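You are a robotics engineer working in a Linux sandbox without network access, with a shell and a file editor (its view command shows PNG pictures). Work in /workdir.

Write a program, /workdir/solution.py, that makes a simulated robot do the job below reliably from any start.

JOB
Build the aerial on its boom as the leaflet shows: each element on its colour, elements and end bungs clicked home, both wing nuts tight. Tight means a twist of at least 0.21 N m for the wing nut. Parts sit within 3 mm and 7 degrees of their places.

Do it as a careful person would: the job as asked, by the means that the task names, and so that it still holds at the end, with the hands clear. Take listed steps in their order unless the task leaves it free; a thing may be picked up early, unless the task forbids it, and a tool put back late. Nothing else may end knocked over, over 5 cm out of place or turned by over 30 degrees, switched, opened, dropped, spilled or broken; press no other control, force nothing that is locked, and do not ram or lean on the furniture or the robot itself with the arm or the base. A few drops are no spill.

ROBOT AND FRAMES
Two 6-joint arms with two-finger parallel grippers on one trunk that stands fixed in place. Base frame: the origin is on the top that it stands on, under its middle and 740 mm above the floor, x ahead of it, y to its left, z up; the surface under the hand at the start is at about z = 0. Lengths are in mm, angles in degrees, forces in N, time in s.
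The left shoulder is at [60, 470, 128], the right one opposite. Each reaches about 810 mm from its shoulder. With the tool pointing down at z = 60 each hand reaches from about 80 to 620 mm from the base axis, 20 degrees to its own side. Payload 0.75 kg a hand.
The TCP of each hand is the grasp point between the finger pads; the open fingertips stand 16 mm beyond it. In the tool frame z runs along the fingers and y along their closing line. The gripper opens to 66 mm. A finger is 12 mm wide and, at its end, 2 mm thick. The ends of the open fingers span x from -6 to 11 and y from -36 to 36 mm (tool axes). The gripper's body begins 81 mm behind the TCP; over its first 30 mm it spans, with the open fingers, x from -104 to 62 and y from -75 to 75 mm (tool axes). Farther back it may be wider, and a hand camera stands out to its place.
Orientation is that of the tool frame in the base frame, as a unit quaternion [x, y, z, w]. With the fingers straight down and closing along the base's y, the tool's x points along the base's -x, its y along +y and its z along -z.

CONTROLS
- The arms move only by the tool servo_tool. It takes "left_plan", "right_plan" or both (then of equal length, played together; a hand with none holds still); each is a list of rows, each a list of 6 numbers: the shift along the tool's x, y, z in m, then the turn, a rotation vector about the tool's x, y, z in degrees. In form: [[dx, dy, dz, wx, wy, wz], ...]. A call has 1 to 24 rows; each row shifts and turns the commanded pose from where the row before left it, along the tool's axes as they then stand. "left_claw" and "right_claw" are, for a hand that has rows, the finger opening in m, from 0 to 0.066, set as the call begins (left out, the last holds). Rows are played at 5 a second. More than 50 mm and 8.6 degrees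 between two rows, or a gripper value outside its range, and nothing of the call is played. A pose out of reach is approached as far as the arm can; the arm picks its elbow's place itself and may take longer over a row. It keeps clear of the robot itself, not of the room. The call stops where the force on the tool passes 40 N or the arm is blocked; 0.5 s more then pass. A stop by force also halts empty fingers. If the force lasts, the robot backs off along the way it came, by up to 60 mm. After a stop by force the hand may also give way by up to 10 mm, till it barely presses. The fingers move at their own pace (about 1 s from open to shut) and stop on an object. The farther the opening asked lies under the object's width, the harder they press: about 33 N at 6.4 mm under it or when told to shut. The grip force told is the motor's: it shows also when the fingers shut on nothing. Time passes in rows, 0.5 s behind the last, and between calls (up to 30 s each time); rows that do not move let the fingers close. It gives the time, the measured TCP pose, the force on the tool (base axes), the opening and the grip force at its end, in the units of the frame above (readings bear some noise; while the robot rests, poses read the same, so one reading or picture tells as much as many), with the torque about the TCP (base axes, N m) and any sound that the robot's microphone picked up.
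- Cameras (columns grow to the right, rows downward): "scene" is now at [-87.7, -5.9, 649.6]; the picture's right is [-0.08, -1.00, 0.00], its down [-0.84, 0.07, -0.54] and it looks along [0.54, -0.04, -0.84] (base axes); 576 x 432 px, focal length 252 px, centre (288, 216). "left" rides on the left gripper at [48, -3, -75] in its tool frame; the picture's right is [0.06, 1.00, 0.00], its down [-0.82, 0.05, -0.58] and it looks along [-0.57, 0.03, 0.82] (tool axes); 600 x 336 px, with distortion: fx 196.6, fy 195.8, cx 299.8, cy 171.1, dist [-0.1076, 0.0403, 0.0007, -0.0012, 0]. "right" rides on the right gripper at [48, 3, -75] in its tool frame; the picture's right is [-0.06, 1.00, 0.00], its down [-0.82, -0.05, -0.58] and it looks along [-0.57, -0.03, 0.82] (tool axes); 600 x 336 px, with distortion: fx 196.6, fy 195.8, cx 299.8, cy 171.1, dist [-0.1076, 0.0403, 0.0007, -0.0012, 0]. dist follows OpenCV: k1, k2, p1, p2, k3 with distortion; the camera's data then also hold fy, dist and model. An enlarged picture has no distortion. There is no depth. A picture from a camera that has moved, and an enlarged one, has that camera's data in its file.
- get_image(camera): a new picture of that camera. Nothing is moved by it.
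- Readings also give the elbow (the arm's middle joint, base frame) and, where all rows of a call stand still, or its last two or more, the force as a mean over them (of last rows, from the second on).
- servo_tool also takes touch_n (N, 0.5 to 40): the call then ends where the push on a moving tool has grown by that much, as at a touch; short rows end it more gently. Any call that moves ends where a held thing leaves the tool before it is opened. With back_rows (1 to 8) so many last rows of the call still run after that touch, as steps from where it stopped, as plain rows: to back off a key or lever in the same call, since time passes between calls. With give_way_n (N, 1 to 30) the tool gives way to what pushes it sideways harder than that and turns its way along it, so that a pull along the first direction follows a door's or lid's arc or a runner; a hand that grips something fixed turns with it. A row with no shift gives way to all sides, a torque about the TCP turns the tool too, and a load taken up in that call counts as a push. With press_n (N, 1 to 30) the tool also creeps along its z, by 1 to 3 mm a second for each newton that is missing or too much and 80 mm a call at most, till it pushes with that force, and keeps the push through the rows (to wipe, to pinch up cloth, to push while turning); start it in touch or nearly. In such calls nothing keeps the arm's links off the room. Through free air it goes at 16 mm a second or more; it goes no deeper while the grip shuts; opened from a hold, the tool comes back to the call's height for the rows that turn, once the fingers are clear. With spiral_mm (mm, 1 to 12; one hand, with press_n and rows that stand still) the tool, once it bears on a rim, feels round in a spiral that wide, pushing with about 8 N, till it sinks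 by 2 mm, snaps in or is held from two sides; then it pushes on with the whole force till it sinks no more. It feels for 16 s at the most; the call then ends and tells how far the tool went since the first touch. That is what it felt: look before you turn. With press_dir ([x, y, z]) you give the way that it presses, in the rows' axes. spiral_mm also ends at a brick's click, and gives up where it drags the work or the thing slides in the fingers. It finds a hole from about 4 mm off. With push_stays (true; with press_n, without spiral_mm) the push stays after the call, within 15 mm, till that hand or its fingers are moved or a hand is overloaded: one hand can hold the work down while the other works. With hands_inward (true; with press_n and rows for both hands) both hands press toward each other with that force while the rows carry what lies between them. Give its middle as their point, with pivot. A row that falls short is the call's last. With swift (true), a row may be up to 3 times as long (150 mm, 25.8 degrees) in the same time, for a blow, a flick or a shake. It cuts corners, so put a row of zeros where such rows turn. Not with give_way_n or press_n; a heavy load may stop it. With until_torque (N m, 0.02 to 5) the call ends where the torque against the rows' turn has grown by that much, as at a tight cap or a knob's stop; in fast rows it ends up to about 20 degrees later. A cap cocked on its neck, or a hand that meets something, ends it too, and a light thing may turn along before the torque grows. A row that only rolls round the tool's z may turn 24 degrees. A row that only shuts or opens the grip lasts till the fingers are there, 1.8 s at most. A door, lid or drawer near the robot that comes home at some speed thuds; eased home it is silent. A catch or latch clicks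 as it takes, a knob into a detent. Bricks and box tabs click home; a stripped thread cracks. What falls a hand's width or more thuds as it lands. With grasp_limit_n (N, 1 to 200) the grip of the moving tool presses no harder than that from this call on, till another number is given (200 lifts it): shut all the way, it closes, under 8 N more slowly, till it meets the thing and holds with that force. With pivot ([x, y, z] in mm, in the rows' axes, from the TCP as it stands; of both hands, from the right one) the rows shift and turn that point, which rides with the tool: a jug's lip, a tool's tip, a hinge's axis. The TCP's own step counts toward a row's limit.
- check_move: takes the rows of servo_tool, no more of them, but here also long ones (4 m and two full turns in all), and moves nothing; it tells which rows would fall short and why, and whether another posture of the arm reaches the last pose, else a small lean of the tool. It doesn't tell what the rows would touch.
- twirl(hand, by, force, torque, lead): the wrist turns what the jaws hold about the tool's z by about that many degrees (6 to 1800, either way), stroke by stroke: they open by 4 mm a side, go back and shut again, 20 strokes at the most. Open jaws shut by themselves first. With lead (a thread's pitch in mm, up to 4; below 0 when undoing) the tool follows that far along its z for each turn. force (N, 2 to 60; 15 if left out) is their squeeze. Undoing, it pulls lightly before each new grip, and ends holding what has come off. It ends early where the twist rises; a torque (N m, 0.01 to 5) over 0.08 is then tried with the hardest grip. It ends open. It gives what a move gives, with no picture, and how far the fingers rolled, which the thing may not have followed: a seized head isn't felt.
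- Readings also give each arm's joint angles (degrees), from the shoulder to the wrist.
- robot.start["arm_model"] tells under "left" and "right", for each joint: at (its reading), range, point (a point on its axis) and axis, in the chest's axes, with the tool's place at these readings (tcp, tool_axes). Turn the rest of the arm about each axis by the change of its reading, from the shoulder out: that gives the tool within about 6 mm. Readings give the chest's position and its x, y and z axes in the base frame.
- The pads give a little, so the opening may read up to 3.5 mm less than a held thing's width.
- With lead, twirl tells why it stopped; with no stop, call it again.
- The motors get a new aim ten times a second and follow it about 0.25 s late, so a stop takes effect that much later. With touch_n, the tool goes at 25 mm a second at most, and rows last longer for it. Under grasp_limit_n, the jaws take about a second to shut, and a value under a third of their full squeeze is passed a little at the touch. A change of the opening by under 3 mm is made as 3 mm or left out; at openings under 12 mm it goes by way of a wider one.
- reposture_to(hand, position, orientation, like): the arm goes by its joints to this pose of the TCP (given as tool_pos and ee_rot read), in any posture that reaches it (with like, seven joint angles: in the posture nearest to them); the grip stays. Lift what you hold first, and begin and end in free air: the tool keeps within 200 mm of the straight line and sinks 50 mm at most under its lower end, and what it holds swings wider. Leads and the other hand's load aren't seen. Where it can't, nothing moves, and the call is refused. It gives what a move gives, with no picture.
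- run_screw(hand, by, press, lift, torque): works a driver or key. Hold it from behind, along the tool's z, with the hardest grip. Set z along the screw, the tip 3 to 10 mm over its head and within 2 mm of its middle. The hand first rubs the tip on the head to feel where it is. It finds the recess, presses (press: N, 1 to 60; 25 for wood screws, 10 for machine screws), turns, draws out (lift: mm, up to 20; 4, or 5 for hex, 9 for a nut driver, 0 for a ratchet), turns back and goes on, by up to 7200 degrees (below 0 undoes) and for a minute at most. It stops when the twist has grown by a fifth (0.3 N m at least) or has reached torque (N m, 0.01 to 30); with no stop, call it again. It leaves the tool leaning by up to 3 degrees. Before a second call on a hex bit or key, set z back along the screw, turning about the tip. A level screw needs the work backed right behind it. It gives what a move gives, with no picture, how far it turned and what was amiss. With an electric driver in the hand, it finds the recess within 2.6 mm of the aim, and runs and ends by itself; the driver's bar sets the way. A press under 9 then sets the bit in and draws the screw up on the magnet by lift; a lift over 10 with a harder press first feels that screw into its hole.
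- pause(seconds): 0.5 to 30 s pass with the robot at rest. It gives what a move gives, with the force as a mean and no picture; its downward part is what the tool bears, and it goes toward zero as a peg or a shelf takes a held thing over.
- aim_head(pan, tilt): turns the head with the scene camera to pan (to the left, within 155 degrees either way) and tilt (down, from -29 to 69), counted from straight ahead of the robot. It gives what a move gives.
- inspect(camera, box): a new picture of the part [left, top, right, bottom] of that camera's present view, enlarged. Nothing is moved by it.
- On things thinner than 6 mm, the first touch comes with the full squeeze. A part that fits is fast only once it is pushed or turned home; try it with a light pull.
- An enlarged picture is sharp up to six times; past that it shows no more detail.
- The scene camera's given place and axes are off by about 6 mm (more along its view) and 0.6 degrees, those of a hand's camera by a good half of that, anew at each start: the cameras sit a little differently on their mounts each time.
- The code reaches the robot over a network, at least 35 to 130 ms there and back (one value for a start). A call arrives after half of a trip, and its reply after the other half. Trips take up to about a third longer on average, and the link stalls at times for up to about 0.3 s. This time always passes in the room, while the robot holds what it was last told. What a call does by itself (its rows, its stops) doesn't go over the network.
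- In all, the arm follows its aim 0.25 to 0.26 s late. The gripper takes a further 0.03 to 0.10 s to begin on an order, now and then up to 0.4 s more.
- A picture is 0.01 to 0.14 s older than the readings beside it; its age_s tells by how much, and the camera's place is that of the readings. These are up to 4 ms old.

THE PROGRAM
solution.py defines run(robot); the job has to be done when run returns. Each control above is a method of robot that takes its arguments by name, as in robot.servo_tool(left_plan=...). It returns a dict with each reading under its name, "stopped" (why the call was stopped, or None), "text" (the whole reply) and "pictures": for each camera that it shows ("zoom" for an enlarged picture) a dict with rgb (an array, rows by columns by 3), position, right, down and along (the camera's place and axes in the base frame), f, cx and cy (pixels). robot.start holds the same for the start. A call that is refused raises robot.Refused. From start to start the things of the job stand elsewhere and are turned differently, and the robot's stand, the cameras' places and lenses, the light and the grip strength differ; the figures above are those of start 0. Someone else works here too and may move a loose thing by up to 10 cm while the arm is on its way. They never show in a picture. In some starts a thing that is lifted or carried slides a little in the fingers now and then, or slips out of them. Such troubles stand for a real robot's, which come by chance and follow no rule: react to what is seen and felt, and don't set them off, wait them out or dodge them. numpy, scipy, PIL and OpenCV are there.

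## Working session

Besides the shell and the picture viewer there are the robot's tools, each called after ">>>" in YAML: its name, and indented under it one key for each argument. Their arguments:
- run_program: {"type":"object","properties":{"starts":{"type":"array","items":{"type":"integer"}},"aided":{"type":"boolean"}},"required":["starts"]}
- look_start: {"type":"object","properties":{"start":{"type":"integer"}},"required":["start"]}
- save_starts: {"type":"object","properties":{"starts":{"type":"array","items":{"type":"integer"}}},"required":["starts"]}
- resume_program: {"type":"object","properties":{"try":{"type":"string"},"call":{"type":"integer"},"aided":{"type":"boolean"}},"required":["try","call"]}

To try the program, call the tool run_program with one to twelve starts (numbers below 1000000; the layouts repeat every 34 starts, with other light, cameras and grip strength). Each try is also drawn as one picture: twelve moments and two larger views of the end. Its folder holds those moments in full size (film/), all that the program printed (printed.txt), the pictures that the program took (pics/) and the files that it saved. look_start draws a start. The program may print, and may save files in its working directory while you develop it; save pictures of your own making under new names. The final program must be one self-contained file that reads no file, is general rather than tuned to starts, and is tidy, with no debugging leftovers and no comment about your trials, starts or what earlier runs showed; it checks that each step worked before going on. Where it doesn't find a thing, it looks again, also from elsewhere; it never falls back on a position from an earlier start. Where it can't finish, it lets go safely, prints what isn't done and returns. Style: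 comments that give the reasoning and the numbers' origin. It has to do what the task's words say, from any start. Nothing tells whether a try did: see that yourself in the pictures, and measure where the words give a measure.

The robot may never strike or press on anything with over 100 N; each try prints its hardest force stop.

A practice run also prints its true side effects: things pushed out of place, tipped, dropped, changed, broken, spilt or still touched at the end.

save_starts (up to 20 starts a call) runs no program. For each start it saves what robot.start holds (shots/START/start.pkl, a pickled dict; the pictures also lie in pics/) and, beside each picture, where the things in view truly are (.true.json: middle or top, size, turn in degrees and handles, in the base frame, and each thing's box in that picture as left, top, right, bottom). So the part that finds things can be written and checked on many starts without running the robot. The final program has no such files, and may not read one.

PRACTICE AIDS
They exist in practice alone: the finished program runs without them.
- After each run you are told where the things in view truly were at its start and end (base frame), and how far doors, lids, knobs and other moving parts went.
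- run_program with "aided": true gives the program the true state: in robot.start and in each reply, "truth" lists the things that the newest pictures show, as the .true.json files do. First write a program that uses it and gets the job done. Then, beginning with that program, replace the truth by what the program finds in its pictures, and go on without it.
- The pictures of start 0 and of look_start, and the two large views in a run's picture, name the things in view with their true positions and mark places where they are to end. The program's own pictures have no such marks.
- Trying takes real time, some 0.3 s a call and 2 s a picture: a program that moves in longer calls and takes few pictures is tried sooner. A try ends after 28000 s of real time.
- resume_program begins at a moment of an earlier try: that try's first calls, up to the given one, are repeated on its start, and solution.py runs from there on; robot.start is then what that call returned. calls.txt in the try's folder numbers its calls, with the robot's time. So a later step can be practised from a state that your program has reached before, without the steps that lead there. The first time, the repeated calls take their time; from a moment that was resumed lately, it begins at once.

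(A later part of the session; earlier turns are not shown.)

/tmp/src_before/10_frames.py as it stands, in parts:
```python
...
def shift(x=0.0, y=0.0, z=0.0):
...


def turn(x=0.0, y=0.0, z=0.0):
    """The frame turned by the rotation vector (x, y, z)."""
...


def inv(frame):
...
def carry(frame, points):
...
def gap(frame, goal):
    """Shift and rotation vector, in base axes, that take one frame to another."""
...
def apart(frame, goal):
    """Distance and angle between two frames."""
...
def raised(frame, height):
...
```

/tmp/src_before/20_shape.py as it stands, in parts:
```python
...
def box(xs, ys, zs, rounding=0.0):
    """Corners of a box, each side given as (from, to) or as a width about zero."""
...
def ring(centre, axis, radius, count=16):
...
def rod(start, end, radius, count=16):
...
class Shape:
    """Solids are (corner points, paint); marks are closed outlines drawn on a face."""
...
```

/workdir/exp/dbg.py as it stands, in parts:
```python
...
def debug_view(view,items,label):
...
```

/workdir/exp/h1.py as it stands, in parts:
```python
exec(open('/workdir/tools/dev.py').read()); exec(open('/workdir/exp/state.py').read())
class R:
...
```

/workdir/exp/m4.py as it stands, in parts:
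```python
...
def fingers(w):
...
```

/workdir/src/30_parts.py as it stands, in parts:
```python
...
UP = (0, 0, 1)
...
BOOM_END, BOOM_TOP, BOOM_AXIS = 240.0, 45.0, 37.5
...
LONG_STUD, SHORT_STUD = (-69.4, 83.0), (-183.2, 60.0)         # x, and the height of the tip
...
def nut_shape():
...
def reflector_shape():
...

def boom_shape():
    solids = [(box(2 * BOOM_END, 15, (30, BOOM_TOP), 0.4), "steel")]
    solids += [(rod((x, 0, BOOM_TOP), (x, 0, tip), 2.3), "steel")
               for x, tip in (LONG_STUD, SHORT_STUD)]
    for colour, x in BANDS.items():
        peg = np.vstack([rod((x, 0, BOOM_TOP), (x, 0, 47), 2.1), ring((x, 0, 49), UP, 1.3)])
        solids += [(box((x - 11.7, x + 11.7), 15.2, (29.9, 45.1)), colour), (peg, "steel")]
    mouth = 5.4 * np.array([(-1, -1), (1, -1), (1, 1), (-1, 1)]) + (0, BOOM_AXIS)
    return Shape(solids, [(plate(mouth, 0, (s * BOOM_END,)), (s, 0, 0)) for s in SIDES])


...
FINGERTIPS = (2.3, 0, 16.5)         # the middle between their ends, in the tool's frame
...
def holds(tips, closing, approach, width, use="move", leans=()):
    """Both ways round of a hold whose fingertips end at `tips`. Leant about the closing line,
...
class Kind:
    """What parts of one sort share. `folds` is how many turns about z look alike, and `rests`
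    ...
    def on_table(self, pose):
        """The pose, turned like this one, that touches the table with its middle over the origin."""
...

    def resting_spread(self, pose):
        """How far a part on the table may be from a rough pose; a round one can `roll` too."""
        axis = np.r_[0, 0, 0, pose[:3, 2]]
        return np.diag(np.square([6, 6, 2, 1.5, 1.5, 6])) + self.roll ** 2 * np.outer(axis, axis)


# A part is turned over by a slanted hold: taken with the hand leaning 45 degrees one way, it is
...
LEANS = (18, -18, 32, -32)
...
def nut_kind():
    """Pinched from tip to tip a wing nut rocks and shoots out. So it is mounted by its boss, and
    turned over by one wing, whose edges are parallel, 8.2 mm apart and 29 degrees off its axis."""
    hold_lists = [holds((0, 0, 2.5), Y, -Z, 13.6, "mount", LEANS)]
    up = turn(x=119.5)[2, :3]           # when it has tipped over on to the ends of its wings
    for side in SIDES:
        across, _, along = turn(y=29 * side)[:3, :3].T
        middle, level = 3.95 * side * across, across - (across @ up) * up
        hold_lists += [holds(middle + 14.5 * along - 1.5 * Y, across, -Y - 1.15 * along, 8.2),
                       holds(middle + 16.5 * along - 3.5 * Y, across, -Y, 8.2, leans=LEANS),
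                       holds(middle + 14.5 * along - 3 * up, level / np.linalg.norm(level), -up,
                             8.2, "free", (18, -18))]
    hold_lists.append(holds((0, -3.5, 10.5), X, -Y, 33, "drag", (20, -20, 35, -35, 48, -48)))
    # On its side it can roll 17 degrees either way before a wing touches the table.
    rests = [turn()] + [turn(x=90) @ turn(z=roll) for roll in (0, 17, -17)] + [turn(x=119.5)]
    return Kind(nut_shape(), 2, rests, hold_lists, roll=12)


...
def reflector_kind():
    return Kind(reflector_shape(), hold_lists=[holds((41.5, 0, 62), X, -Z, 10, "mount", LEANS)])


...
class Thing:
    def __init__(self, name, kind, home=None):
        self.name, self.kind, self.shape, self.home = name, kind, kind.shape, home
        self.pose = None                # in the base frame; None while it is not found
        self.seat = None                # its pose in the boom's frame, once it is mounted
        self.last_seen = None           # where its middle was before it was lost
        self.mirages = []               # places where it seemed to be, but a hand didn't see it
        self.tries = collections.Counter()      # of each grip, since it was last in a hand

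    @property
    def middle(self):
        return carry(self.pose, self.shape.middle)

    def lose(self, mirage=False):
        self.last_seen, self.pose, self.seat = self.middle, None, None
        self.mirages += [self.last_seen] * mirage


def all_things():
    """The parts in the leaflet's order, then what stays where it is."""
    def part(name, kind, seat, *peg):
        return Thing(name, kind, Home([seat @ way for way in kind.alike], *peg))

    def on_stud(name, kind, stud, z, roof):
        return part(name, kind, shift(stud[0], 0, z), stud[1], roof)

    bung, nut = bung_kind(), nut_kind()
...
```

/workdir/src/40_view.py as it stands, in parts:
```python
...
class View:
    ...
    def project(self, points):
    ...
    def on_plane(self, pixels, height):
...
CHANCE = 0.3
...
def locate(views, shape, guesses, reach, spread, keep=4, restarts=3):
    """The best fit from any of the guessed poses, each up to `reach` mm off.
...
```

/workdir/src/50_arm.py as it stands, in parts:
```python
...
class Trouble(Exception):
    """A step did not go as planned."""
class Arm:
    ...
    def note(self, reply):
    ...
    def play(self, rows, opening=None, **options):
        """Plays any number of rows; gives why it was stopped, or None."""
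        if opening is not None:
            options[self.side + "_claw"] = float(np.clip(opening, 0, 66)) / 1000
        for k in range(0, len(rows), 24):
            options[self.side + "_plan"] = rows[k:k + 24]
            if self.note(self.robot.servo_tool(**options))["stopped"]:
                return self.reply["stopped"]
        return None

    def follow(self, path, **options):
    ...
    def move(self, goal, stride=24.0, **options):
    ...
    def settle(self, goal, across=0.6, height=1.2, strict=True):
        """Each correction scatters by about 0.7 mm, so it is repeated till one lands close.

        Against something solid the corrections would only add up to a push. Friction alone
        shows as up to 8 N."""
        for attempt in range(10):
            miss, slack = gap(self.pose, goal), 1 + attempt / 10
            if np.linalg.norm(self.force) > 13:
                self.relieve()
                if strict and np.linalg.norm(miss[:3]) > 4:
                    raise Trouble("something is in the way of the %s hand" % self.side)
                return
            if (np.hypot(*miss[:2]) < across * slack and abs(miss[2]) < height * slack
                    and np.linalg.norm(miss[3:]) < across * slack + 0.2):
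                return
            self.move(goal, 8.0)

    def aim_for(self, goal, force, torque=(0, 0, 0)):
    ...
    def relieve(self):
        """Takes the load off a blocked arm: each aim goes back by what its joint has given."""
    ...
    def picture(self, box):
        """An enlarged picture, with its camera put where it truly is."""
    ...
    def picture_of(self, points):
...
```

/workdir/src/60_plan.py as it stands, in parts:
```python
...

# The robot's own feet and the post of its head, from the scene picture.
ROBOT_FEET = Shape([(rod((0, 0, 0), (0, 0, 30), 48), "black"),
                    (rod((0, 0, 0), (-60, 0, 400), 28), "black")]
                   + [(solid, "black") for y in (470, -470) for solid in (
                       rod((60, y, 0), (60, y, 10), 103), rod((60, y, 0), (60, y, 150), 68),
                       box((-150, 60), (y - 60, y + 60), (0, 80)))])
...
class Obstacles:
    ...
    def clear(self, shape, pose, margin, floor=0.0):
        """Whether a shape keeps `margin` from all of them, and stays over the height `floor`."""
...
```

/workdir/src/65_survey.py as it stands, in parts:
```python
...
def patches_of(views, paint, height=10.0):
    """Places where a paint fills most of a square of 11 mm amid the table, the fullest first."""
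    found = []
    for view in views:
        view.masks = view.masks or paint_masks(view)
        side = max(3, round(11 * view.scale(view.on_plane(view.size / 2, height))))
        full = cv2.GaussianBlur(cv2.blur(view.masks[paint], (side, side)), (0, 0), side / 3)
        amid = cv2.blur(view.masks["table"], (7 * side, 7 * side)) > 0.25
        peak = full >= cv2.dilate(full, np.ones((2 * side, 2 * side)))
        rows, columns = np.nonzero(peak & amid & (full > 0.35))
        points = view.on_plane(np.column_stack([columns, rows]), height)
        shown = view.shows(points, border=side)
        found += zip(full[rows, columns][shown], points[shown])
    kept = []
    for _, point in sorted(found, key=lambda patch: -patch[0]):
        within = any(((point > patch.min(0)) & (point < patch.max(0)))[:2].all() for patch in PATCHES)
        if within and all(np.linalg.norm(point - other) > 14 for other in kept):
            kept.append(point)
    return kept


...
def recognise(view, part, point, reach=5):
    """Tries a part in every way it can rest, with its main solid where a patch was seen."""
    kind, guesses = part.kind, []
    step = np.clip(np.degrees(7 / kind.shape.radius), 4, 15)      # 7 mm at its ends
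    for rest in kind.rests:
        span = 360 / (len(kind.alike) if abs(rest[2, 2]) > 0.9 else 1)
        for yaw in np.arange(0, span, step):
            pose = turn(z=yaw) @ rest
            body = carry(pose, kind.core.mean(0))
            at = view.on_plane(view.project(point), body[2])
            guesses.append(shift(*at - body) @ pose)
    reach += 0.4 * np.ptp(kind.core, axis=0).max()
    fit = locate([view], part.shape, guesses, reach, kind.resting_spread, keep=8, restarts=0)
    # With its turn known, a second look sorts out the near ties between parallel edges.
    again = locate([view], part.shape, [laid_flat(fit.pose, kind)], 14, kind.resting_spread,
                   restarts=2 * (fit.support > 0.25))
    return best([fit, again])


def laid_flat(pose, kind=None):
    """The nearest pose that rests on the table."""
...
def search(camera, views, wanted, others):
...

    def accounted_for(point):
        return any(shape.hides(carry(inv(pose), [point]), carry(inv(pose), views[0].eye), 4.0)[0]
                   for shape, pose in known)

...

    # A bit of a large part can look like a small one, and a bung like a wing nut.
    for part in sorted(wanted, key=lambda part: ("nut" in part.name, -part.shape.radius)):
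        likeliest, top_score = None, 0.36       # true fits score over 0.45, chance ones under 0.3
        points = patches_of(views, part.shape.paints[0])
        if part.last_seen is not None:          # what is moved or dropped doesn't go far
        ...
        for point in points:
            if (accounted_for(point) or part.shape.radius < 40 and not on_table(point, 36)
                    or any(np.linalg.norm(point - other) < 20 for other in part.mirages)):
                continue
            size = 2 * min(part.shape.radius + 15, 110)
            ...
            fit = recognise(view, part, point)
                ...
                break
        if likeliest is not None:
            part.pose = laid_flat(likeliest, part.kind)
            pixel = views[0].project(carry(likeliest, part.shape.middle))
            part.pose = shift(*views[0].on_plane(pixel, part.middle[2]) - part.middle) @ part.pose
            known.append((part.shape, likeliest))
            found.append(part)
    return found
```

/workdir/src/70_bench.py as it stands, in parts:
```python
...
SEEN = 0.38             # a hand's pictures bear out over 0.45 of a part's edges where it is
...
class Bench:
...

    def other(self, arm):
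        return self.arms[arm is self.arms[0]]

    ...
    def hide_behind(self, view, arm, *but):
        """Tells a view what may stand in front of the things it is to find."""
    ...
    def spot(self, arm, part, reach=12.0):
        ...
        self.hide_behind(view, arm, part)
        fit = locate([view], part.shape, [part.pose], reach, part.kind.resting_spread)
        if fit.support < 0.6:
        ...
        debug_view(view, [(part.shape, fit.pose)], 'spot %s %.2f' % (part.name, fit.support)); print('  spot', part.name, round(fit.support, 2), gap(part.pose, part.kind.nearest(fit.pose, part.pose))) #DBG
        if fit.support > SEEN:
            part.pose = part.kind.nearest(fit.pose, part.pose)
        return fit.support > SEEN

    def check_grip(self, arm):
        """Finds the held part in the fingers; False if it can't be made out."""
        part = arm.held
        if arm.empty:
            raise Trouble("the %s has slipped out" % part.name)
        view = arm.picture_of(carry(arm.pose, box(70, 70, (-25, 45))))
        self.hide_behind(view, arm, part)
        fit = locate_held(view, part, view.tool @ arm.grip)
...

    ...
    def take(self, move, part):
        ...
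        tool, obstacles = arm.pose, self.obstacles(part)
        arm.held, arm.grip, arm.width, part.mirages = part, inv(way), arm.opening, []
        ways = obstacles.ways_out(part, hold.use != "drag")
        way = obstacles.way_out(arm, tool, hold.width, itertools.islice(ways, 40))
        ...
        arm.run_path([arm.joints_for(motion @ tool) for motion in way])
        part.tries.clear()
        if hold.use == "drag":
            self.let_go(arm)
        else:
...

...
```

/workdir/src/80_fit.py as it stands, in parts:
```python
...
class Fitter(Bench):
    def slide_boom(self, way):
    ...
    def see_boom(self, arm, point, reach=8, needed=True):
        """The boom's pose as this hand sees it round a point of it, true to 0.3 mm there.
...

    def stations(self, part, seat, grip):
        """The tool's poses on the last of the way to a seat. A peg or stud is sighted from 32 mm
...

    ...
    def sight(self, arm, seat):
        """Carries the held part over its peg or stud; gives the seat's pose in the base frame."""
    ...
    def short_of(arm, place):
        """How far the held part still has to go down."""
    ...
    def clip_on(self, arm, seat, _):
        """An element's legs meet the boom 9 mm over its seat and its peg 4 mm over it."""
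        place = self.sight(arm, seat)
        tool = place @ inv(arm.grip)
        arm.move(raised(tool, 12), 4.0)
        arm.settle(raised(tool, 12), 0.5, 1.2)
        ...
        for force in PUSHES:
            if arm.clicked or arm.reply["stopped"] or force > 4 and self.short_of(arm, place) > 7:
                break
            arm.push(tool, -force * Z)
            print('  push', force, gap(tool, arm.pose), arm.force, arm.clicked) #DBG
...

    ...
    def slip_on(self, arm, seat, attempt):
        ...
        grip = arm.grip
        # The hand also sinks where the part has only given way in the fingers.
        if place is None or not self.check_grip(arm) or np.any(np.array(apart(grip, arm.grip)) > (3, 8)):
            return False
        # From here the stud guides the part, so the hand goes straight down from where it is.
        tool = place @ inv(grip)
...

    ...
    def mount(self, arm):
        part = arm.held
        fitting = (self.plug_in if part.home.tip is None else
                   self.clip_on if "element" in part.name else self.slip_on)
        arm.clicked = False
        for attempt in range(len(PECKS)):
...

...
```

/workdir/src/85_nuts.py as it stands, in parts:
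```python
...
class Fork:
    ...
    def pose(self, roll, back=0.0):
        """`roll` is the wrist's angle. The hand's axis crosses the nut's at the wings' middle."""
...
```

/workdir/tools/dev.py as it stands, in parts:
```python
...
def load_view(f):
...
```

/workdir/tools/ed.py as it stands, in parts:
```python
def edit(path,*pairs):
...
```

```bash
cd /workdir && cat tools/ed.py && cat > /tmp/e1.py <<'E'
import sys; sys.path.insert(0,'/workdir/tools')
from ed import *
edit('src/30_parts.py',
'''def boom_shape():
    solids = [(box(2 * BOOM_END, 15, (30, BOOM_TOP), 0.4), "steel")]
    solids += [(rod((x, 0, BOOM_TOP), (x, 0, tip), 2.3), "steel")
               for x, tip in (LONG_STUD, SHORT_STUD)]
''',
'''def stud_solid(x, tip):
    """Both are 5 mm thick. The long one ends in a dome, the short one in a chamfer."""
    dome = [(2.5, 2.5), (1.6, 2.3), (0.8, 1.8), (0.2, 1.0), (0, 0)]
    end = dome if (x, tip) == LONG_STUD else [(0.9, 2.5), (0, 1.6)]
    return np.vstack([ring((x, 0, tip - back), UP, radius)
                      for back, radius in [(tip - BOOM_TOP, 2.5)] + end]), "steel"


def boom_shape():
    solids = [(box(2 * BOOM_END, 15, (30, BOOM_TOP), 0.4), "steel"),
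              stud_solid(*LONG_STUD), stud_solid(*SHORT_STUD)]
''',
'''    # On its side it can roll 17 degrees either way before a wing touches the table.
    rests = [turn()] + [turn(x=90) @ turn(z=roll) for roll in (0, 17, -17)] + [turn(x=119.5)]
    return Kind(nut_shape(), 2, rests, hold_lists, roll=12)''',
'''    # On its side it can roll 17 degrees either way before a wing touches the table. It can also
    # stand on the lower edge of one wing.
    rests = [turn()] + [turn(x=90) @ turn(z=roll) for roll in (0, 17, -17)]
    return Kind(nut_shape(), 2, rests + [turn(x=119.5), turn(y=44)], hold_lists, roll=12)''')
edit('src/50_arm.py',
'''            if self.note(self.robot.servo_tool(**options))["stopped"]:
                return self.reply["stopped"]
        return None
''',
'''            reply = self.note(self.robot.servo_tool(**options))
            why = reply["stopped"] or next((key for key in reply if "out of reach" in key), None)
            if why:
                return why
        return None
''',
'''            if np.linalg.norm(self.force) > 13:
                self.relieve()
                if strict and np.linalg.norm(miss[:3]) > 4:
                    raise Trouble("something is in the way of the %s hand" % self.side)
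                return
            if (np.hypot(*miss[:2]) < across * slack and abs(miss[2]) < height * slack
                    and np.linalg.norm(miss[3:]) < across * slack + 0.2):
                return
            self.move(goal, 8.0)
''',
'''            if np.linalg.norm(self.force) > 13:
                self.relieve()
                break
            if (np.hypot(*miss[:2]) < across * slack and abs(miss[2]) < height * slack
                    and np.linalg.norm(miss[3:]) < across * slack + 0.2):
                return
            self.move(goal, 8.0)
        if strict and np.linalg.norm(miss[:3]) > 4:
            raise Trouble("something is in the way of the %s hand" % self.side)
''')
edit('src/60_plan.py',
'''# The robot's own feet and the post of its head, from the scene picture.
ROBOT_FEET = Shape([(rod((0, 0, 0), (0, 0, 30), 48), "black"),
                    (rod((0, 0, 0), (-60, 0, 400), 28), "black")]''',
'''# The robot's own feet and the post of its head, from the scene picture. The post and the
# shoulders are made as thick as the space that check_move keeps the hands out of.
ROBOT_FEET = Shape([(rod((0, 0, 0), (0, 0, 30), 48), "black"),
                    (rod((0, 0, 0), (-60, 0, 400), 36), "black")]''',
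'rod((60, y, 0), (60, y, 150), 68)','rod((60, y, 0), (60, y, 165), 85)')
edit('src/70_bench.py',
'''        """Finds the held part in the fingers; False if it can't be made out."""''',
'''        """Finds the held part in the fingers; False if it can't be made out. In a shadow, chance
        edges behind it may fit as well as it does, so a wide swing has to show more clearly."""''',
'''        if fit.support > SEEN:
            arm.grip = inv(view.tool) @ fit.pose
        return fit.support > SEEN
''',
'''        seen = fit.support > (SEEN if apart(view.tool @ arm.grip, fit.pose)[1] < 15 else 0.5)
        if seen:
            arm.grip = inv(view.tool) @ fit.pose
        return seen
''')
edit('src/80_fit.py',
'''    def stations(self, part, seat, grip):''',
'''    def see_stud(self, arm, tip, rough):
        """The boom's pose as the tip of a stud alone gives it, true to 0.2 mm: the holes round it
        have play. Its height stays as calibrated, since that is what the camera tells worst."""
        stud = Shape([stud_solid(tip[0], tip[2])])
        guess = shift(*(carry(rough, tip) - carry(self.boom.pose, tip))[:2]) @ self.boom.pose
        view = arm.picture_of(carry(guess, tip + box(24, 24, (-10, 0))))
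        self.hide_behind(view, arm, self.boom)
        fit = locate([view], stud, [guess], 8, (2, 2, .01, .01, .01, .01), keep=3, restarts=0)
        debug_view(view, [(stud, fit.pose)], 'stud %.2f' % fit.support); print('  stud', round(fit.support, 2), gap(guess, fit.pose)[:3]) #DBG
        if fit.support < CHANCE:
            raise Trouble("the stud can't be made out")
        self.slide_boom((inv(self.boom.pose) @ fit.pose)[0, 3])
        return fit.pose

    def stations(self, part, seat, grip):''',
'''        part = arm.held
        place = self.see_boom(arm, np.array([seat[0, 3], 0, part.home.tip])) @ seat
        arm.move(raised(place, part.home.tip + 9 - seat[2, 3]) @ inv(arm.grip), 8.0)
        return place
''',
'''        tip = np.array([seat[0, 3], 0, arm.held.home.tip])
        boom = self.see_boom(arm, tip, needed=not arm.held.on_stud)
        place = (self.see_stud(arm, tip, boom) if arm.held.on_stud else boom) @ seat
        arm.move(raised(place, tip[2] + 9 - seat[2, 3]) @ inv(arm.grip), 8.0)
        return place
''',
'''        """An element's legs meet the boom 9 mm over its seat and its peg 4 mm over it."""
        place = self.sight(arm, seat)
        tool = place @ inv(arm.grip)
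''',
'''        """An element's legs meet the boom 9 mm over its seat and its peg 4 mm over it. If it
        stays that high, more force would only drive it up between the fingers."""
        if carry(seat @ inv(arm.grip), FINGERTIPS)[2] < BOOM_TOP + 1:
            raise Trouble("the %s sits too deep in the fingers" % arm.held.name)
        place = self.sight(arm, seat)
        tool = place @ inv(arm.grip)
''',
'''            if arm.clicked or arm.reply["stopped"] or force > 4 and self.short_of(arm, place) > 7:
                break
''',
'''            high = self.short_of(arm, place) > (7 if force < 20 else 3.5)
            if arm.clicked or arm.reply["stopped"] or force > 4 and high:
                break
''',
'''        # The hand also sinks where the part has only given way in the fingers.
        if place is None or not self.check_grip(arm) or np.any(np.array(apart(grip, arm.grip)) > (3, 8)):
            return False
''',
'''        if place is None or not self.check_grip(arm):
            return False
        # The hand also sinks where the part has only slid or tipped in the fingers.
        if apart(grip, arm.grip)[0] > 3 or grip[:3, 2] @ arm.grip[:3, 2] < np.cos(np.radians(10)):
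            return False
''',
'''        fitting = (self.plug_in if part.home.tip is None else
                   self.clip_on if "element" in part.name else self.slip_on)
''',
'''        fitting = (self.slip_on if part.on_stud else
                   self.plug_in if part.home.tip is None else self.clip_on)
''')
edit('src/30_parts.py',
'''        self.name, self.kind, self.shape, self.home = name, kind, kind.shape, home
''',
'''        self.name, self.kind, self.shape, self.home = name, kind, kind.shape, home
        self.on_stud = home is not None and home.tip in (LONG_STUD[1], SHORT_STUD[1])
''')
E
python3 /tmp/e1.py && tools/x.sh && ls runs/040_start19/pics | tail -30 && grep -n "inspect" runs/040_start19/log.txt | sed -n '/#134[4-9]/p;/#135[0-2]/p' | cut -c1-120; cat exp/h1.py | head -30
```

```text
def edit(path,*pairs):
    path='/workdir/'+path; s=open(path).read()
    for a,b in zip(pairs[::2],pairs[1::2]):
        assert s.count(a)==1,(path,s.count(a),a)
        s=s.replace(a,b)
    open(path,'w').write(s)
def swap(path,start,end,new):
    path='/workdir/'+path; s=open(path).read(); assert s.count(start)==1,(s.count(start),start); a=s.index(start); b=len(s) if end is None else s.index(end,a+1)
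    open(path,'w').write(s[:a]+new+s[b:])
2415 solution.py
942_zoom.json
942_zoom.png
943_zoom.json
943_zoom.png
944_zoom.json
944_zoom.png
945_zoom.json
945_zoom.png
949_zoom.json
949_zoom.png
952_zoom.json
952_zoom.png
960_zoom.json
960_zoom.png
962_zoom.json
962_zoom.png
963_zoom.json
963_zoom.png
974_zoom.json
974_zoom.png
984_zoom.json
984_zoom.png
985_zoom.json
985_zoom.png
994_zoom.json
994_zoom.png
997_zoom.json
997_zoom.png
998_zoom.json
998_zoom.png
1344:#1344 [2164] inspect {'camera': 'right', 'box': [214, 65, 361, 147]} | 
1347:#1347 [2169] inspect {'camera': 'scene', 'box': [367, 182, 576, 339]} | 
1348:#1348 [2170] inspect {'camera': 'scene', 'box': [218, 201, 437, 365]} | 
1349:#1349 [2170] inspect {'camera': 'scene', 'box': [2, 218, 243, 399]} | 
1350:#1350 [2171] inspect {'camera': 'scene', 'box': [336, 93, 518, 230]} | 
1351:#1351 [2172] inspect {'camera': 'scene', 'box': [220, 112, 387, 238]} | 
1352:#1352 [2172] inspect {'camera': 'scene', 'box': [54, 121, 237, 259]} | 
exec(open('/workdir/tools/dev.py').read()); exec(open('/workdir/exp/state.py').read())
class R:
    def pause(s,**k): return None
def offline(path):
    real=Arm.note; Arm.note=lambda s,r:None
    b=load_state(R(),path); Arm.note=real; return b
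```

```bash
cd /workdir && python3 tools/sheet.py /tmp/a.png 2 1.3 runs/040_start19/pics/1348_zoom.png runs/040_start19/pics/1349_zoom.png runs/040_start19/pics/1351_zoom.png runs/040_start19/pics/1352_zoom.png
```

```text
Traceback (most recent call last):
  File "/workdir/tools/sheet.py", line 5, in <module>
    ims=[Image.open(f).convert('RGB') for f in fs]
         ~~~~~~~~~~^^^
FileNotFoundError: [Errno 2] No such file or directory: 'runs/040_start19/pics/1348_zoom.png'
```

View /tmp/a.png

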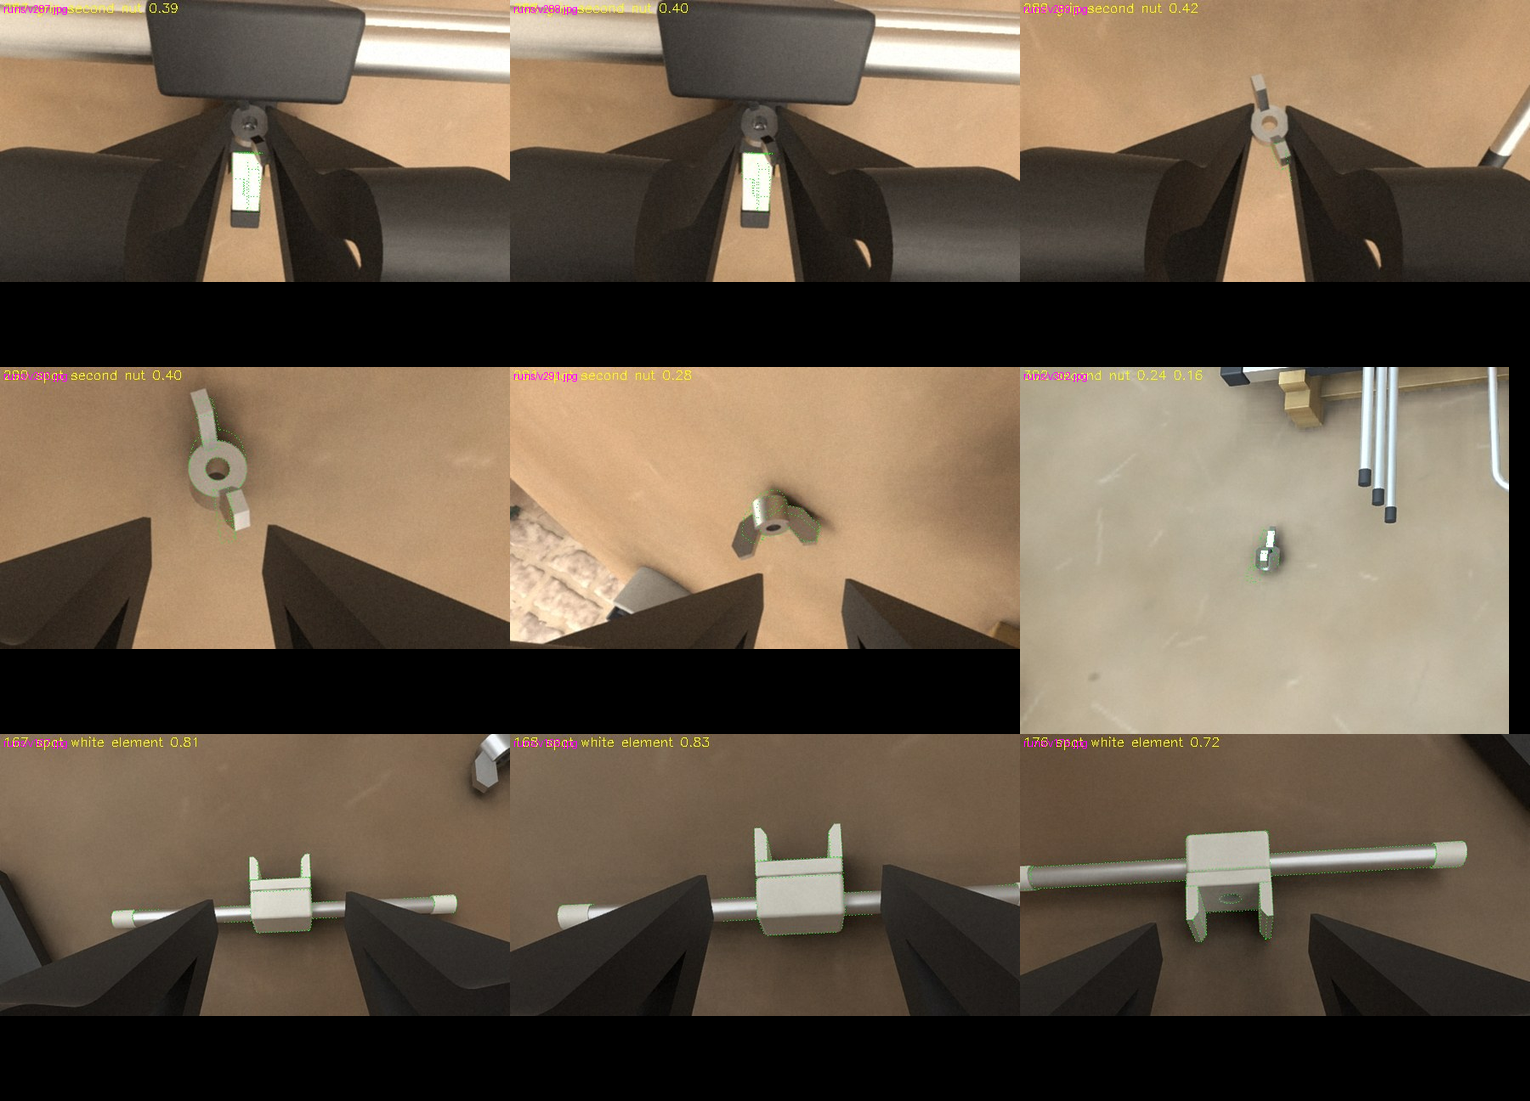

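```bash
cd /workdir && ls runs/040_start19/pics | grep png | sed 's/_.*//' | sort -n | awk '$1>1290 && $1<1440' | tr '\n' ' '; ls runs/040_start19/pics | wc -l; grep -c "see_stud" src/80_fit.py
```

```text
1298 1307 1317 1329 1340 1352 1385 1388 1389 1390 1391 1392 1393 1397 1400 1406 1409 1416 1419 1420 1421 1422 1423 1424 1428 1432 1596
2
```

```bash
cd /workdir && python3 tools/sheet.py /tmp/b.png 3 0.9 runs/040_start19/pics/13{88,89,90,91,92,93}_zoom.png; grep -n "inspect" runs/040_start19/log.txt | wc -l; ls runs/040_start19/pics | grep png | sed 's/_.*//' | sort -n | tail -5
```

```text
794
1981
1982
1983
1984
1985
```

View /tmp/b.png

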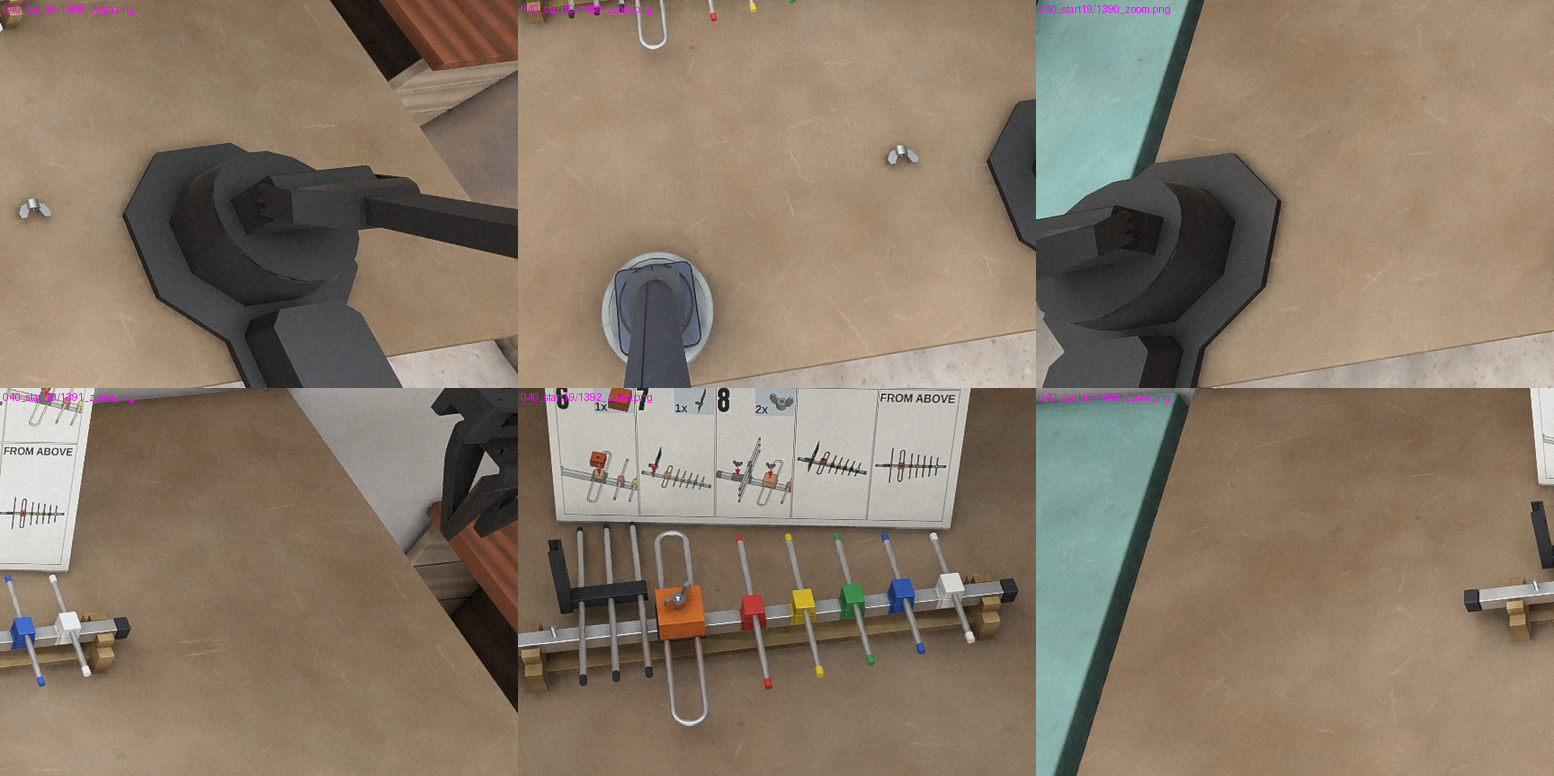

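```bash
cd /workdir && cat > /tmp/e2.py <<'E'
import sys; sys.path.insert(0,'/workdir/tools')
from ed import *
edit('src/30_parts.py',
'''    return Kind(reflector_shape(), hold_lists=[holds((41.5, 0, 62), X, -Z, 10, "mount", LEANS)])
''',
'''    """It is mounted by its upright. If it falls on its back, it is righted by its foot."""
    return Kind(reflector_shape(), 1, [turn(), turn(y=87.5)],
                [holds((41.5, 0, 62), X, -Z, 10, "mount", LEANS),
                 holds((12, 0, 6), Y, X - Z, 22, "free", (8, -8))])
''',
'''        self.mirages = []               # places where it seemed to be, but a hand didn't see it
''',
'''        self.fallen = False             # whether it may lie propped on something since then
        self.mirages = []               # places where it seemed to be, but a hand didn't see it
''',
'''    def lose(self, mirage=False):
''',
'''    @property
    def rests(self):
        if not self.fallen:
            return self.kind.rests
        return [self.kind.on_table(turn(x, y) @ rest) for rest in self.kind.rests
                for x in (0, 12, -12, 24, -24) for y in (0, 22, -22)]

    def spread(self, pose):
        """How far it may be from a rough pose on the table; a round part can roll too."""
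        axis = np.r_[0, 0, 0, pose[:3, 2]]
        deviations = (12, 12, 20, 8, 8, 6) if self.fallen else (6, 6, 2, 1.5, 1.5, 6)
        return np.diag(np.square(deviations)) + self.kind.roll ** 2 * np.outer(axis, axis)

    def lose(self, mirage=False):
        """Only the long parts can catch on the boom if they fall."""
        self.fallen |= self.shape.radius > 40 and carry(self.pose, self.shape.corners)[:, 2].min() > 15
''',
'''
    def resting_spread(self, pose):
        """How far a part on the table may be from a rough pose; a round one can `roll` too."""
        axis = np.r_[0, 0, 0, pose[:3, 2]]
        return np.diag(np.square([6, 6, 2, 1.5, 1.5, 6])) + self.roll ** 2 * np.outer(axis, axis)
''','')
edit('src/65_survey.py',
'    for rest in kind.rests:\n        span','    for rest in part.rests:\n        span',
'''    fit = locate([view], part.shape, guesses, reach, kind.resting_spread, keep=8, restarts=0)
    # With its turn known, a second look sorts out the near ties between parallel edges.
    again = locate([view], part.shape, [laid_flat(fit.pose, kind)], 14, kind.resting_spread,
                   restarts=2 * (fit.support > 0.25))
''',
'''    fit = locate([view], part.shape, guesses, reach, part.spread, keep=8 + len(guesses) // 100,
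                 restarts=0)
    # With its turn known, a second look sorts out the near ties between parallel edges.
    again = locate([view], part.shape, [fit.pose if part.fallen else laid_flat(fit.pose, kind)], 14,
                   part.spread, restarts=2 * (fit.support > 0.25))
''',
'''        if likeliest is not None:
            part.pose = laid_flat(likeliest, part.kind)
            pixel = views[0].project(carry(likeliest, part.shape.middle))
            part.pose = shift(*views[0].on_plane(pixel, part.middle[2]) - part.middle) @ part.pose
            known.append((part.shape, likeliest))
            found.append(part)
    return found
''',
'''        if likeliest is None:
            continue
        known.append((part.shape, likeliest))
        part.pose = likeliest
        if not part.fallen:                     # the table tells the depth better than the picture
            pixel = views[0].project(part.middle)
            part.pose = laid_flat(likeliest, part.kind)
            part.pose = shift(*views[0].on_plane(pixel, part.middle[2]) - part.middle) @ part.pose
''',
'''    found = []

    def accounted_for''','''
    def accounted_for''',
'''            if (accounted_for(point) or part.shape.radius < 40 and not on_table(point, 36)
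''',
'''            if (accounted_for(point) or part.shape.radius < 40 and not on_table(point, 36)
                    or part.fallen and np.linalg.norm((point - part.last_seen)[:2]) > 220
''')
edit('src/70_bench.py',
'reach, part.kind.resting_spread)','reach, part.spread)',
'''        arm.held, arm.grip, arm.width, part.mirages = part, inv(way), arm.opening, []
''','''        arm.held, arm.grip, arm.width = part, inv(way), arm.opening
''',
'''        part.tries.clear()
''','''        part.tries.clear()
        part.mirages, part.fallen = [], False
''',
'''    def other(self, arm):
''','''    def on_top(self, tip):
        """The topmost part on the stud with this tip, which can be taken off unless it is a nut."""
        stack = [part for part in self.parts
                 if part.on_stud and part.seat is not None and part.home.tip == tip]
        return [part for part in stack[-1:] if "nut" not in part.name]

    def other(self, arm):
''')
E
python3 /tmp/e2.py && grep -n "resting_spread\|search(" src/*.py exp/*.py tools/*.py tools/*.sh | grep -v "^exp/e" | cut -c1-160; cat tools/sv.sh tools/pl.sh
```

```text
src/65_survey.py:166:def search(camera, views, wanted, others):
src/90_job.py:38:        search(camera, views, self.missing(), self.things.values())
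exp/b1.py:11:    sp=p.kind.resting_spread if m[1]=='spot' else (3,3,3,2,2,2)
exp/c1.py:7:    last='row 12' in text or bool(re.search(r'12',text.split('(')[0]))
exp/m9.py:14:V=[load_view(f) for f in sorted(glob.glob('runs/0[23]*/v*.pkl')) if re.search('(spot|grip) dipole',pickle.load(open(f,'rb'))['label'])]+[load_view(
#!/bin/bash
cd /workdir; export OMP_NUM_THREADS=1 OPENBLAS_NUM_THREADS=1
(python3 exp/s1.py 0 1 2 3 4 5 6 7 8 9 > /tmp/o1.txt 2>&1 &  python3 exp/s1.py 10 11 12 13 14 15 16 17 18 19 > /tmp/o2.txt 2>&1; wait); cat /tmp/o1.txt /tmp/o2.txt
#!/bin/bash
cd /workdir; export OMP_NUM_THREADS=1 OPENBLAS_NUM_THREADS=1
(python3 exp/p2.py 0 1 2 3 4 5 6 7 8 9 > /tmp/o1.txt 2>&1 &  python3 exp/p2.py 10 11 12 13 14 15 16 17 18 19 > /tmp/o2.txt 2>&1; wait); cat /tmp/o1.txt /tmp/o2.txt
```

```bash
cd /workdir && cat > exp/s3.py <<'E'
exec(open('/workdir/tools/dev.py').read())
import re,os
T=all_things()
under={'block':'dipole','cover':'block','first nut':'cover','second nut':'reflector'}
for r in sorted(glob.glob('/workdir/runs/03[9]_*')+glob.glob('/workdir/runs/040_*')):
    t=open(r+'/printed.txt').read().split('\n'); name=None
    for a,b in zip(t,t[1:]):
        m=re.match(r'MOVE \d+ (.*?) (left|right)',a)
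        if m: name=m[1]
        m=re.match(r'\[v(\d+)\]  boom \S+ \[(.*?)\]',a)
        if m and 'peck' in b and name in under:
            v=load_view(r+'/v%03d.pkl'%int(m[1])); p=T[under[name]]
            v.blockers=[b_ for b_ in v.blockers if not (len(b_[0].solids)==len(p.shape.solids) and np.allclose(b_[0].high,p.shape.high))]
            pose=v.pose@p.home.seats[0]
            f=locate([v],p.shape,[pose],6,(2,2,2,1,1,3),keep=3,restarts=0)
            print(r[-12:],m[1],p.name,round(f.support,2),round(f.evidence),gap(pose,f.pose))
E
python3 exp/s3.py
```

```text
/039_start16 185 dipole 0.66 95 [-0.22  0.6   0.14  0.32 -0.22 -0.06]
/039_start16 198 block 0.91 65 [ 0.22 -0.24  2.68 -0.06  0.23 -0.14]
/039_start19 213 dipole 0.57 76 [-0.19 -0.34 -0.12  0.14  0.05  0.02]
/039_start19 226 block 0.91 51 [-0.41 -0.36  0.85 -0.44  0.04  0.23]
/039_start19 280 cover 0.9 101 [ 0.06 -0.36 -0.   -0.1   0.23  0.68]
/040_start16 171 dipole 0.66 92 [-0.09  0.65  0.09  0.29 -0.4  -0.13]
/040_start16 184 block 0.91 69 [-0.44 -0.66  1.24 -0.11  0.89  0.09]
/040_start16 205 cover 0.9 81 [ 0.06 -0.41  0.43 -0.03 -0.13  0.24]
/040_start16 248 reflector 0.88 99 [ 0.29  0.2  -1.2  -0.11  0.23 -0.26]
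/040_start16 257 reflector 0.87 93 [ 0.52  1.04 -3.34  0.04  0.22 -0.06]
/040_start16 260 reflector 0.7 125 [ 0.13 -0.14 -0.45  0.16  0.01 -0.03]
/040_start16 263 reflector 0.72 134 [ 0.05  0.17 -0.46  0.34 -0.05 -0.03]
/040_start16 277 reflector 0.85 97 [ 0.08  0.28 -0.66 -0.04 -0.04 -0.01]
/040_start19 201 dipole 0.72 109 [ 0.11 -0.67 -0.05 -0.03  0.02 -0.24]
/040_start19 215 block 0.92 65 [-0.23 -0.01  2.55 -0.08  0.19  0.09]
/040_start19 218 block 0.93 70 [ 1.09  0.59  1.2  -0.01  0.19 -0.64]
/040_start19 221 block 0.93 66 [ 0.3   0.17 -0.27 -0.19  0.15 -0.29]
/040_start19 230 block 0.93 50 [ 0.22  0.63  0.42  0.01  0.05 -0.06]
/040_start19 256 cover 0.9 103 [ 1.08  0.81 -0.36  0.05  0.02 -0.82]
/040_start19 281 reflector 0.39 17 [-4.07  1.92  1.1   0.12  0.09  0.16]
/040_start19 291 reflector 0.38 13 [-4.4   3.84  2.57 -0.06  0.17 -0.17]
/040_start19 294 reflector 0.38 13 [ 3.33  7.14  3.63  0.21  0.12 -0.28]
s/040_start8 202 dipole 0.58 79 [-0.36  0.31 -0.13  0.11  0.1  -0.15]
s/040_start8 215 block 0.93 64 [ 0.54  0.23  1.69 -0.03  0.08  0.35]
s/040_start8 246 cover 0.89 86 [-0.08  0.17  0.19  0.12  0.12  0.36]
s/040_start8 272 reflector 0.87 88 [-0.22 -4.81 -0.78 -0.31  0.32  0.08]
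s/040_start8 286 reflector 0.87 86 [-0.16  0.01 -0.53 -0.1   0.26  0.19]
```

```bash
cd /workdir && ls exp tools; cat exp/p2.py; ls -la /tmp/*.pkl /workdir/*.pkl 2>/dev/null | head; grep -l "exp/s1.py" /tmp/bash_jobs.*/*/* 2>/dev/null | head -3; ls runs | tr '\n' ' '
```

```text
exp:
b1.py
c1.py
dbg.py
e1.py
e10.py
e11.py
e12.py
e13.py
e13lib.py
e14.py
e15.py
e16.py
e17.py
e17lib.py
e18.py
e19.py
e2.py
e3.py
e30.py
e4.py
e5.py
e6.py
e7.py
e8.py
e9.py
g1.py
g2.py
h1.py
kin.py
lib0.py
m1.py
m2.py
m3.py
m4.py
m5.py
m6.pkl
m6.py
m7.py
m8.py
m9.py
off.py
p1.py
p2.py
s1.py
s2.py
s3.py
state.py
sv0.pkl
sv1.pkl
sv10.pkl
sv11.pkl
sv12.pkl
sv13.pkl
sv14.pkl
sv15.pkl
sv16.pkl
sv17.pkl
sv18.pkl
sv19.pkl
sv2.pkl
sv3.pkl
sv4.pkl
sv5.pkl
sv6.pkl
sv7.pkl
sv8.pkl
sv9.pkl
top.py
truth.py

tools:
build.sh
dev.py
ed.py
pl.sh
r.sh
sheet.py
sv.sh
x.sh
"""dry run of the job's planning on surveyed layouts"""
exec(open('/workdir/exp/off.py').read())
import io,contextlib
def dry(st,verbose=True):
    P=pickle.load(open(f'/workdir/exp/sv{st}.pkl','rb')); b=Builder.__new__(Builder); b.things=all_things(); b.arms=[fake_arm(s) for s in('left','right')]
    b.parts=[t for t in b.things.values() if t.home]; b.boom,b.cradle=b.things['boom'],b.things['cradle']
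    for k,p in P.items(): b.things[k].pose=p
    out=[]; T=time.time(); n=0
    for part in b.parts:
        if part.pose is None: part.seat=part.home.seats[0]; b.slide_boom(0); continue
        for it in range(12):
            t=time.time()
            try: moved,m=b.choose(part)
            except Trouble as e: pickle.dump({k:(t.pose,t.seat) for k,t in b.things.items()},open('/tmp/fail%d_%s.pkl'%(st,part.name.replace(' ','_')),'wb')); out.append('FAIL %s'%e); part.seat=part.home.seats[0]; b.slide_boom(0); break
            n+=1; arm=m.arm; note=''
            moved.pose=m.taken; tool=m.taken@m.hold.tool; arm.opening=66; arm.joints=arm.joints_for(shift(250,470*arm.sign,300)@DOWN)
            if b.way_to(arm,tool@shift(z=-LOOK_BACK),opening=0) is None:
                arm.opening=m.hold.width+PLAY
                if b.way_to(arm,tool@shift(z=-LOOK_BACK)) is None: note+='!noway'
            ob=b.obstacles(moved); w=ob.way_out(arm,tool,m.hold.width,ob.ways_out(moved,m.hold.use!='drag')); arm.held,arm.grip,arm.opening=moved,inv(m.hold.tool),m.hold.width
            if leeway(arm.joints_for(w[-1]@tool))<-4: note+='!liftreach'
            arm.joints=arm.joints_for(w[-1]@tool)
            if m.put is None:
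                seat=b.seat_for(arm,part,arm.grip,b.things.values()); goal=b.stations(part,seat,arm.grip)[0]
            else: goal=raised(m.put,45)@inv(arm.grip)
            if '!lift' not in note and b.way_to(arm,goal) is None: note+='!nocarry'
            arm.held=None
            out.append('%s:%s%d%s%s%s%s'%(moved.name.replace('first ','1').replace('second ','2')[:3],arm.side[0],[h is m.hold for h in moved.kind.holds].index(True),'f'*(m.hold.use=='free'),'~'*bool(np.hypot(*(w[-1]@tool-tool)[:2,3])>1 or w[-1][0,0]<.99)+'D'*(m.hold.use=='drag'),'*' if m.put is None else '>(%d,%d)'%tuple(m.put[:2,3]),note)+('[%.0fs]'%(time.time()-t) if time.time()-t>8 else ''))
            if m.put is None: part.seat=seat; b.slide_boom(0); break
            moved.pose=m.put
        else: out.append('LOOP'); part.seat=part.home.seats[0]; b.slide_boom(0)
    print(st,n,'moves %.0fs'%(time.time()-T),' '.join(out),flush=True)
if __name__=='__main__':
    for st in map(int,sys.argv[1:]): dry(st)
-rw-r--r-- 1 agent agent 4865 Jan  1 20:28 /tmp/fail7_second_nut.pkl
001_start0 003_start0 004_start1 005_start1 006_start1 007_start0 008_start16 009_start1 010_start1 011_start1 012_start16 012_start17 013_start1 014_start1 015_start1 015_start16 016_start1 016_start16 017_start1 018_start1 019_start16 020_start16 021_start19 022_start0 022_start10 022_start11 022_start12 022_start13 022_start2 022_start3 022_start4 022_start5 022_start7 022_start8 022_start9 023_start1 023_start14 023_start15 023_start16 023_start17 023_start18 023_start19 023_start6 024_start19 025_start19 026_start19 027_start19 028_start19 029_start19 030_start19 031_start19 032_start19 033_start19 034_start19 035_start19 036_start1 037_start1 038_start1 039_start16 039_start19 040_start16 040_start19 040_start8 040_start9 041_start9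 
```

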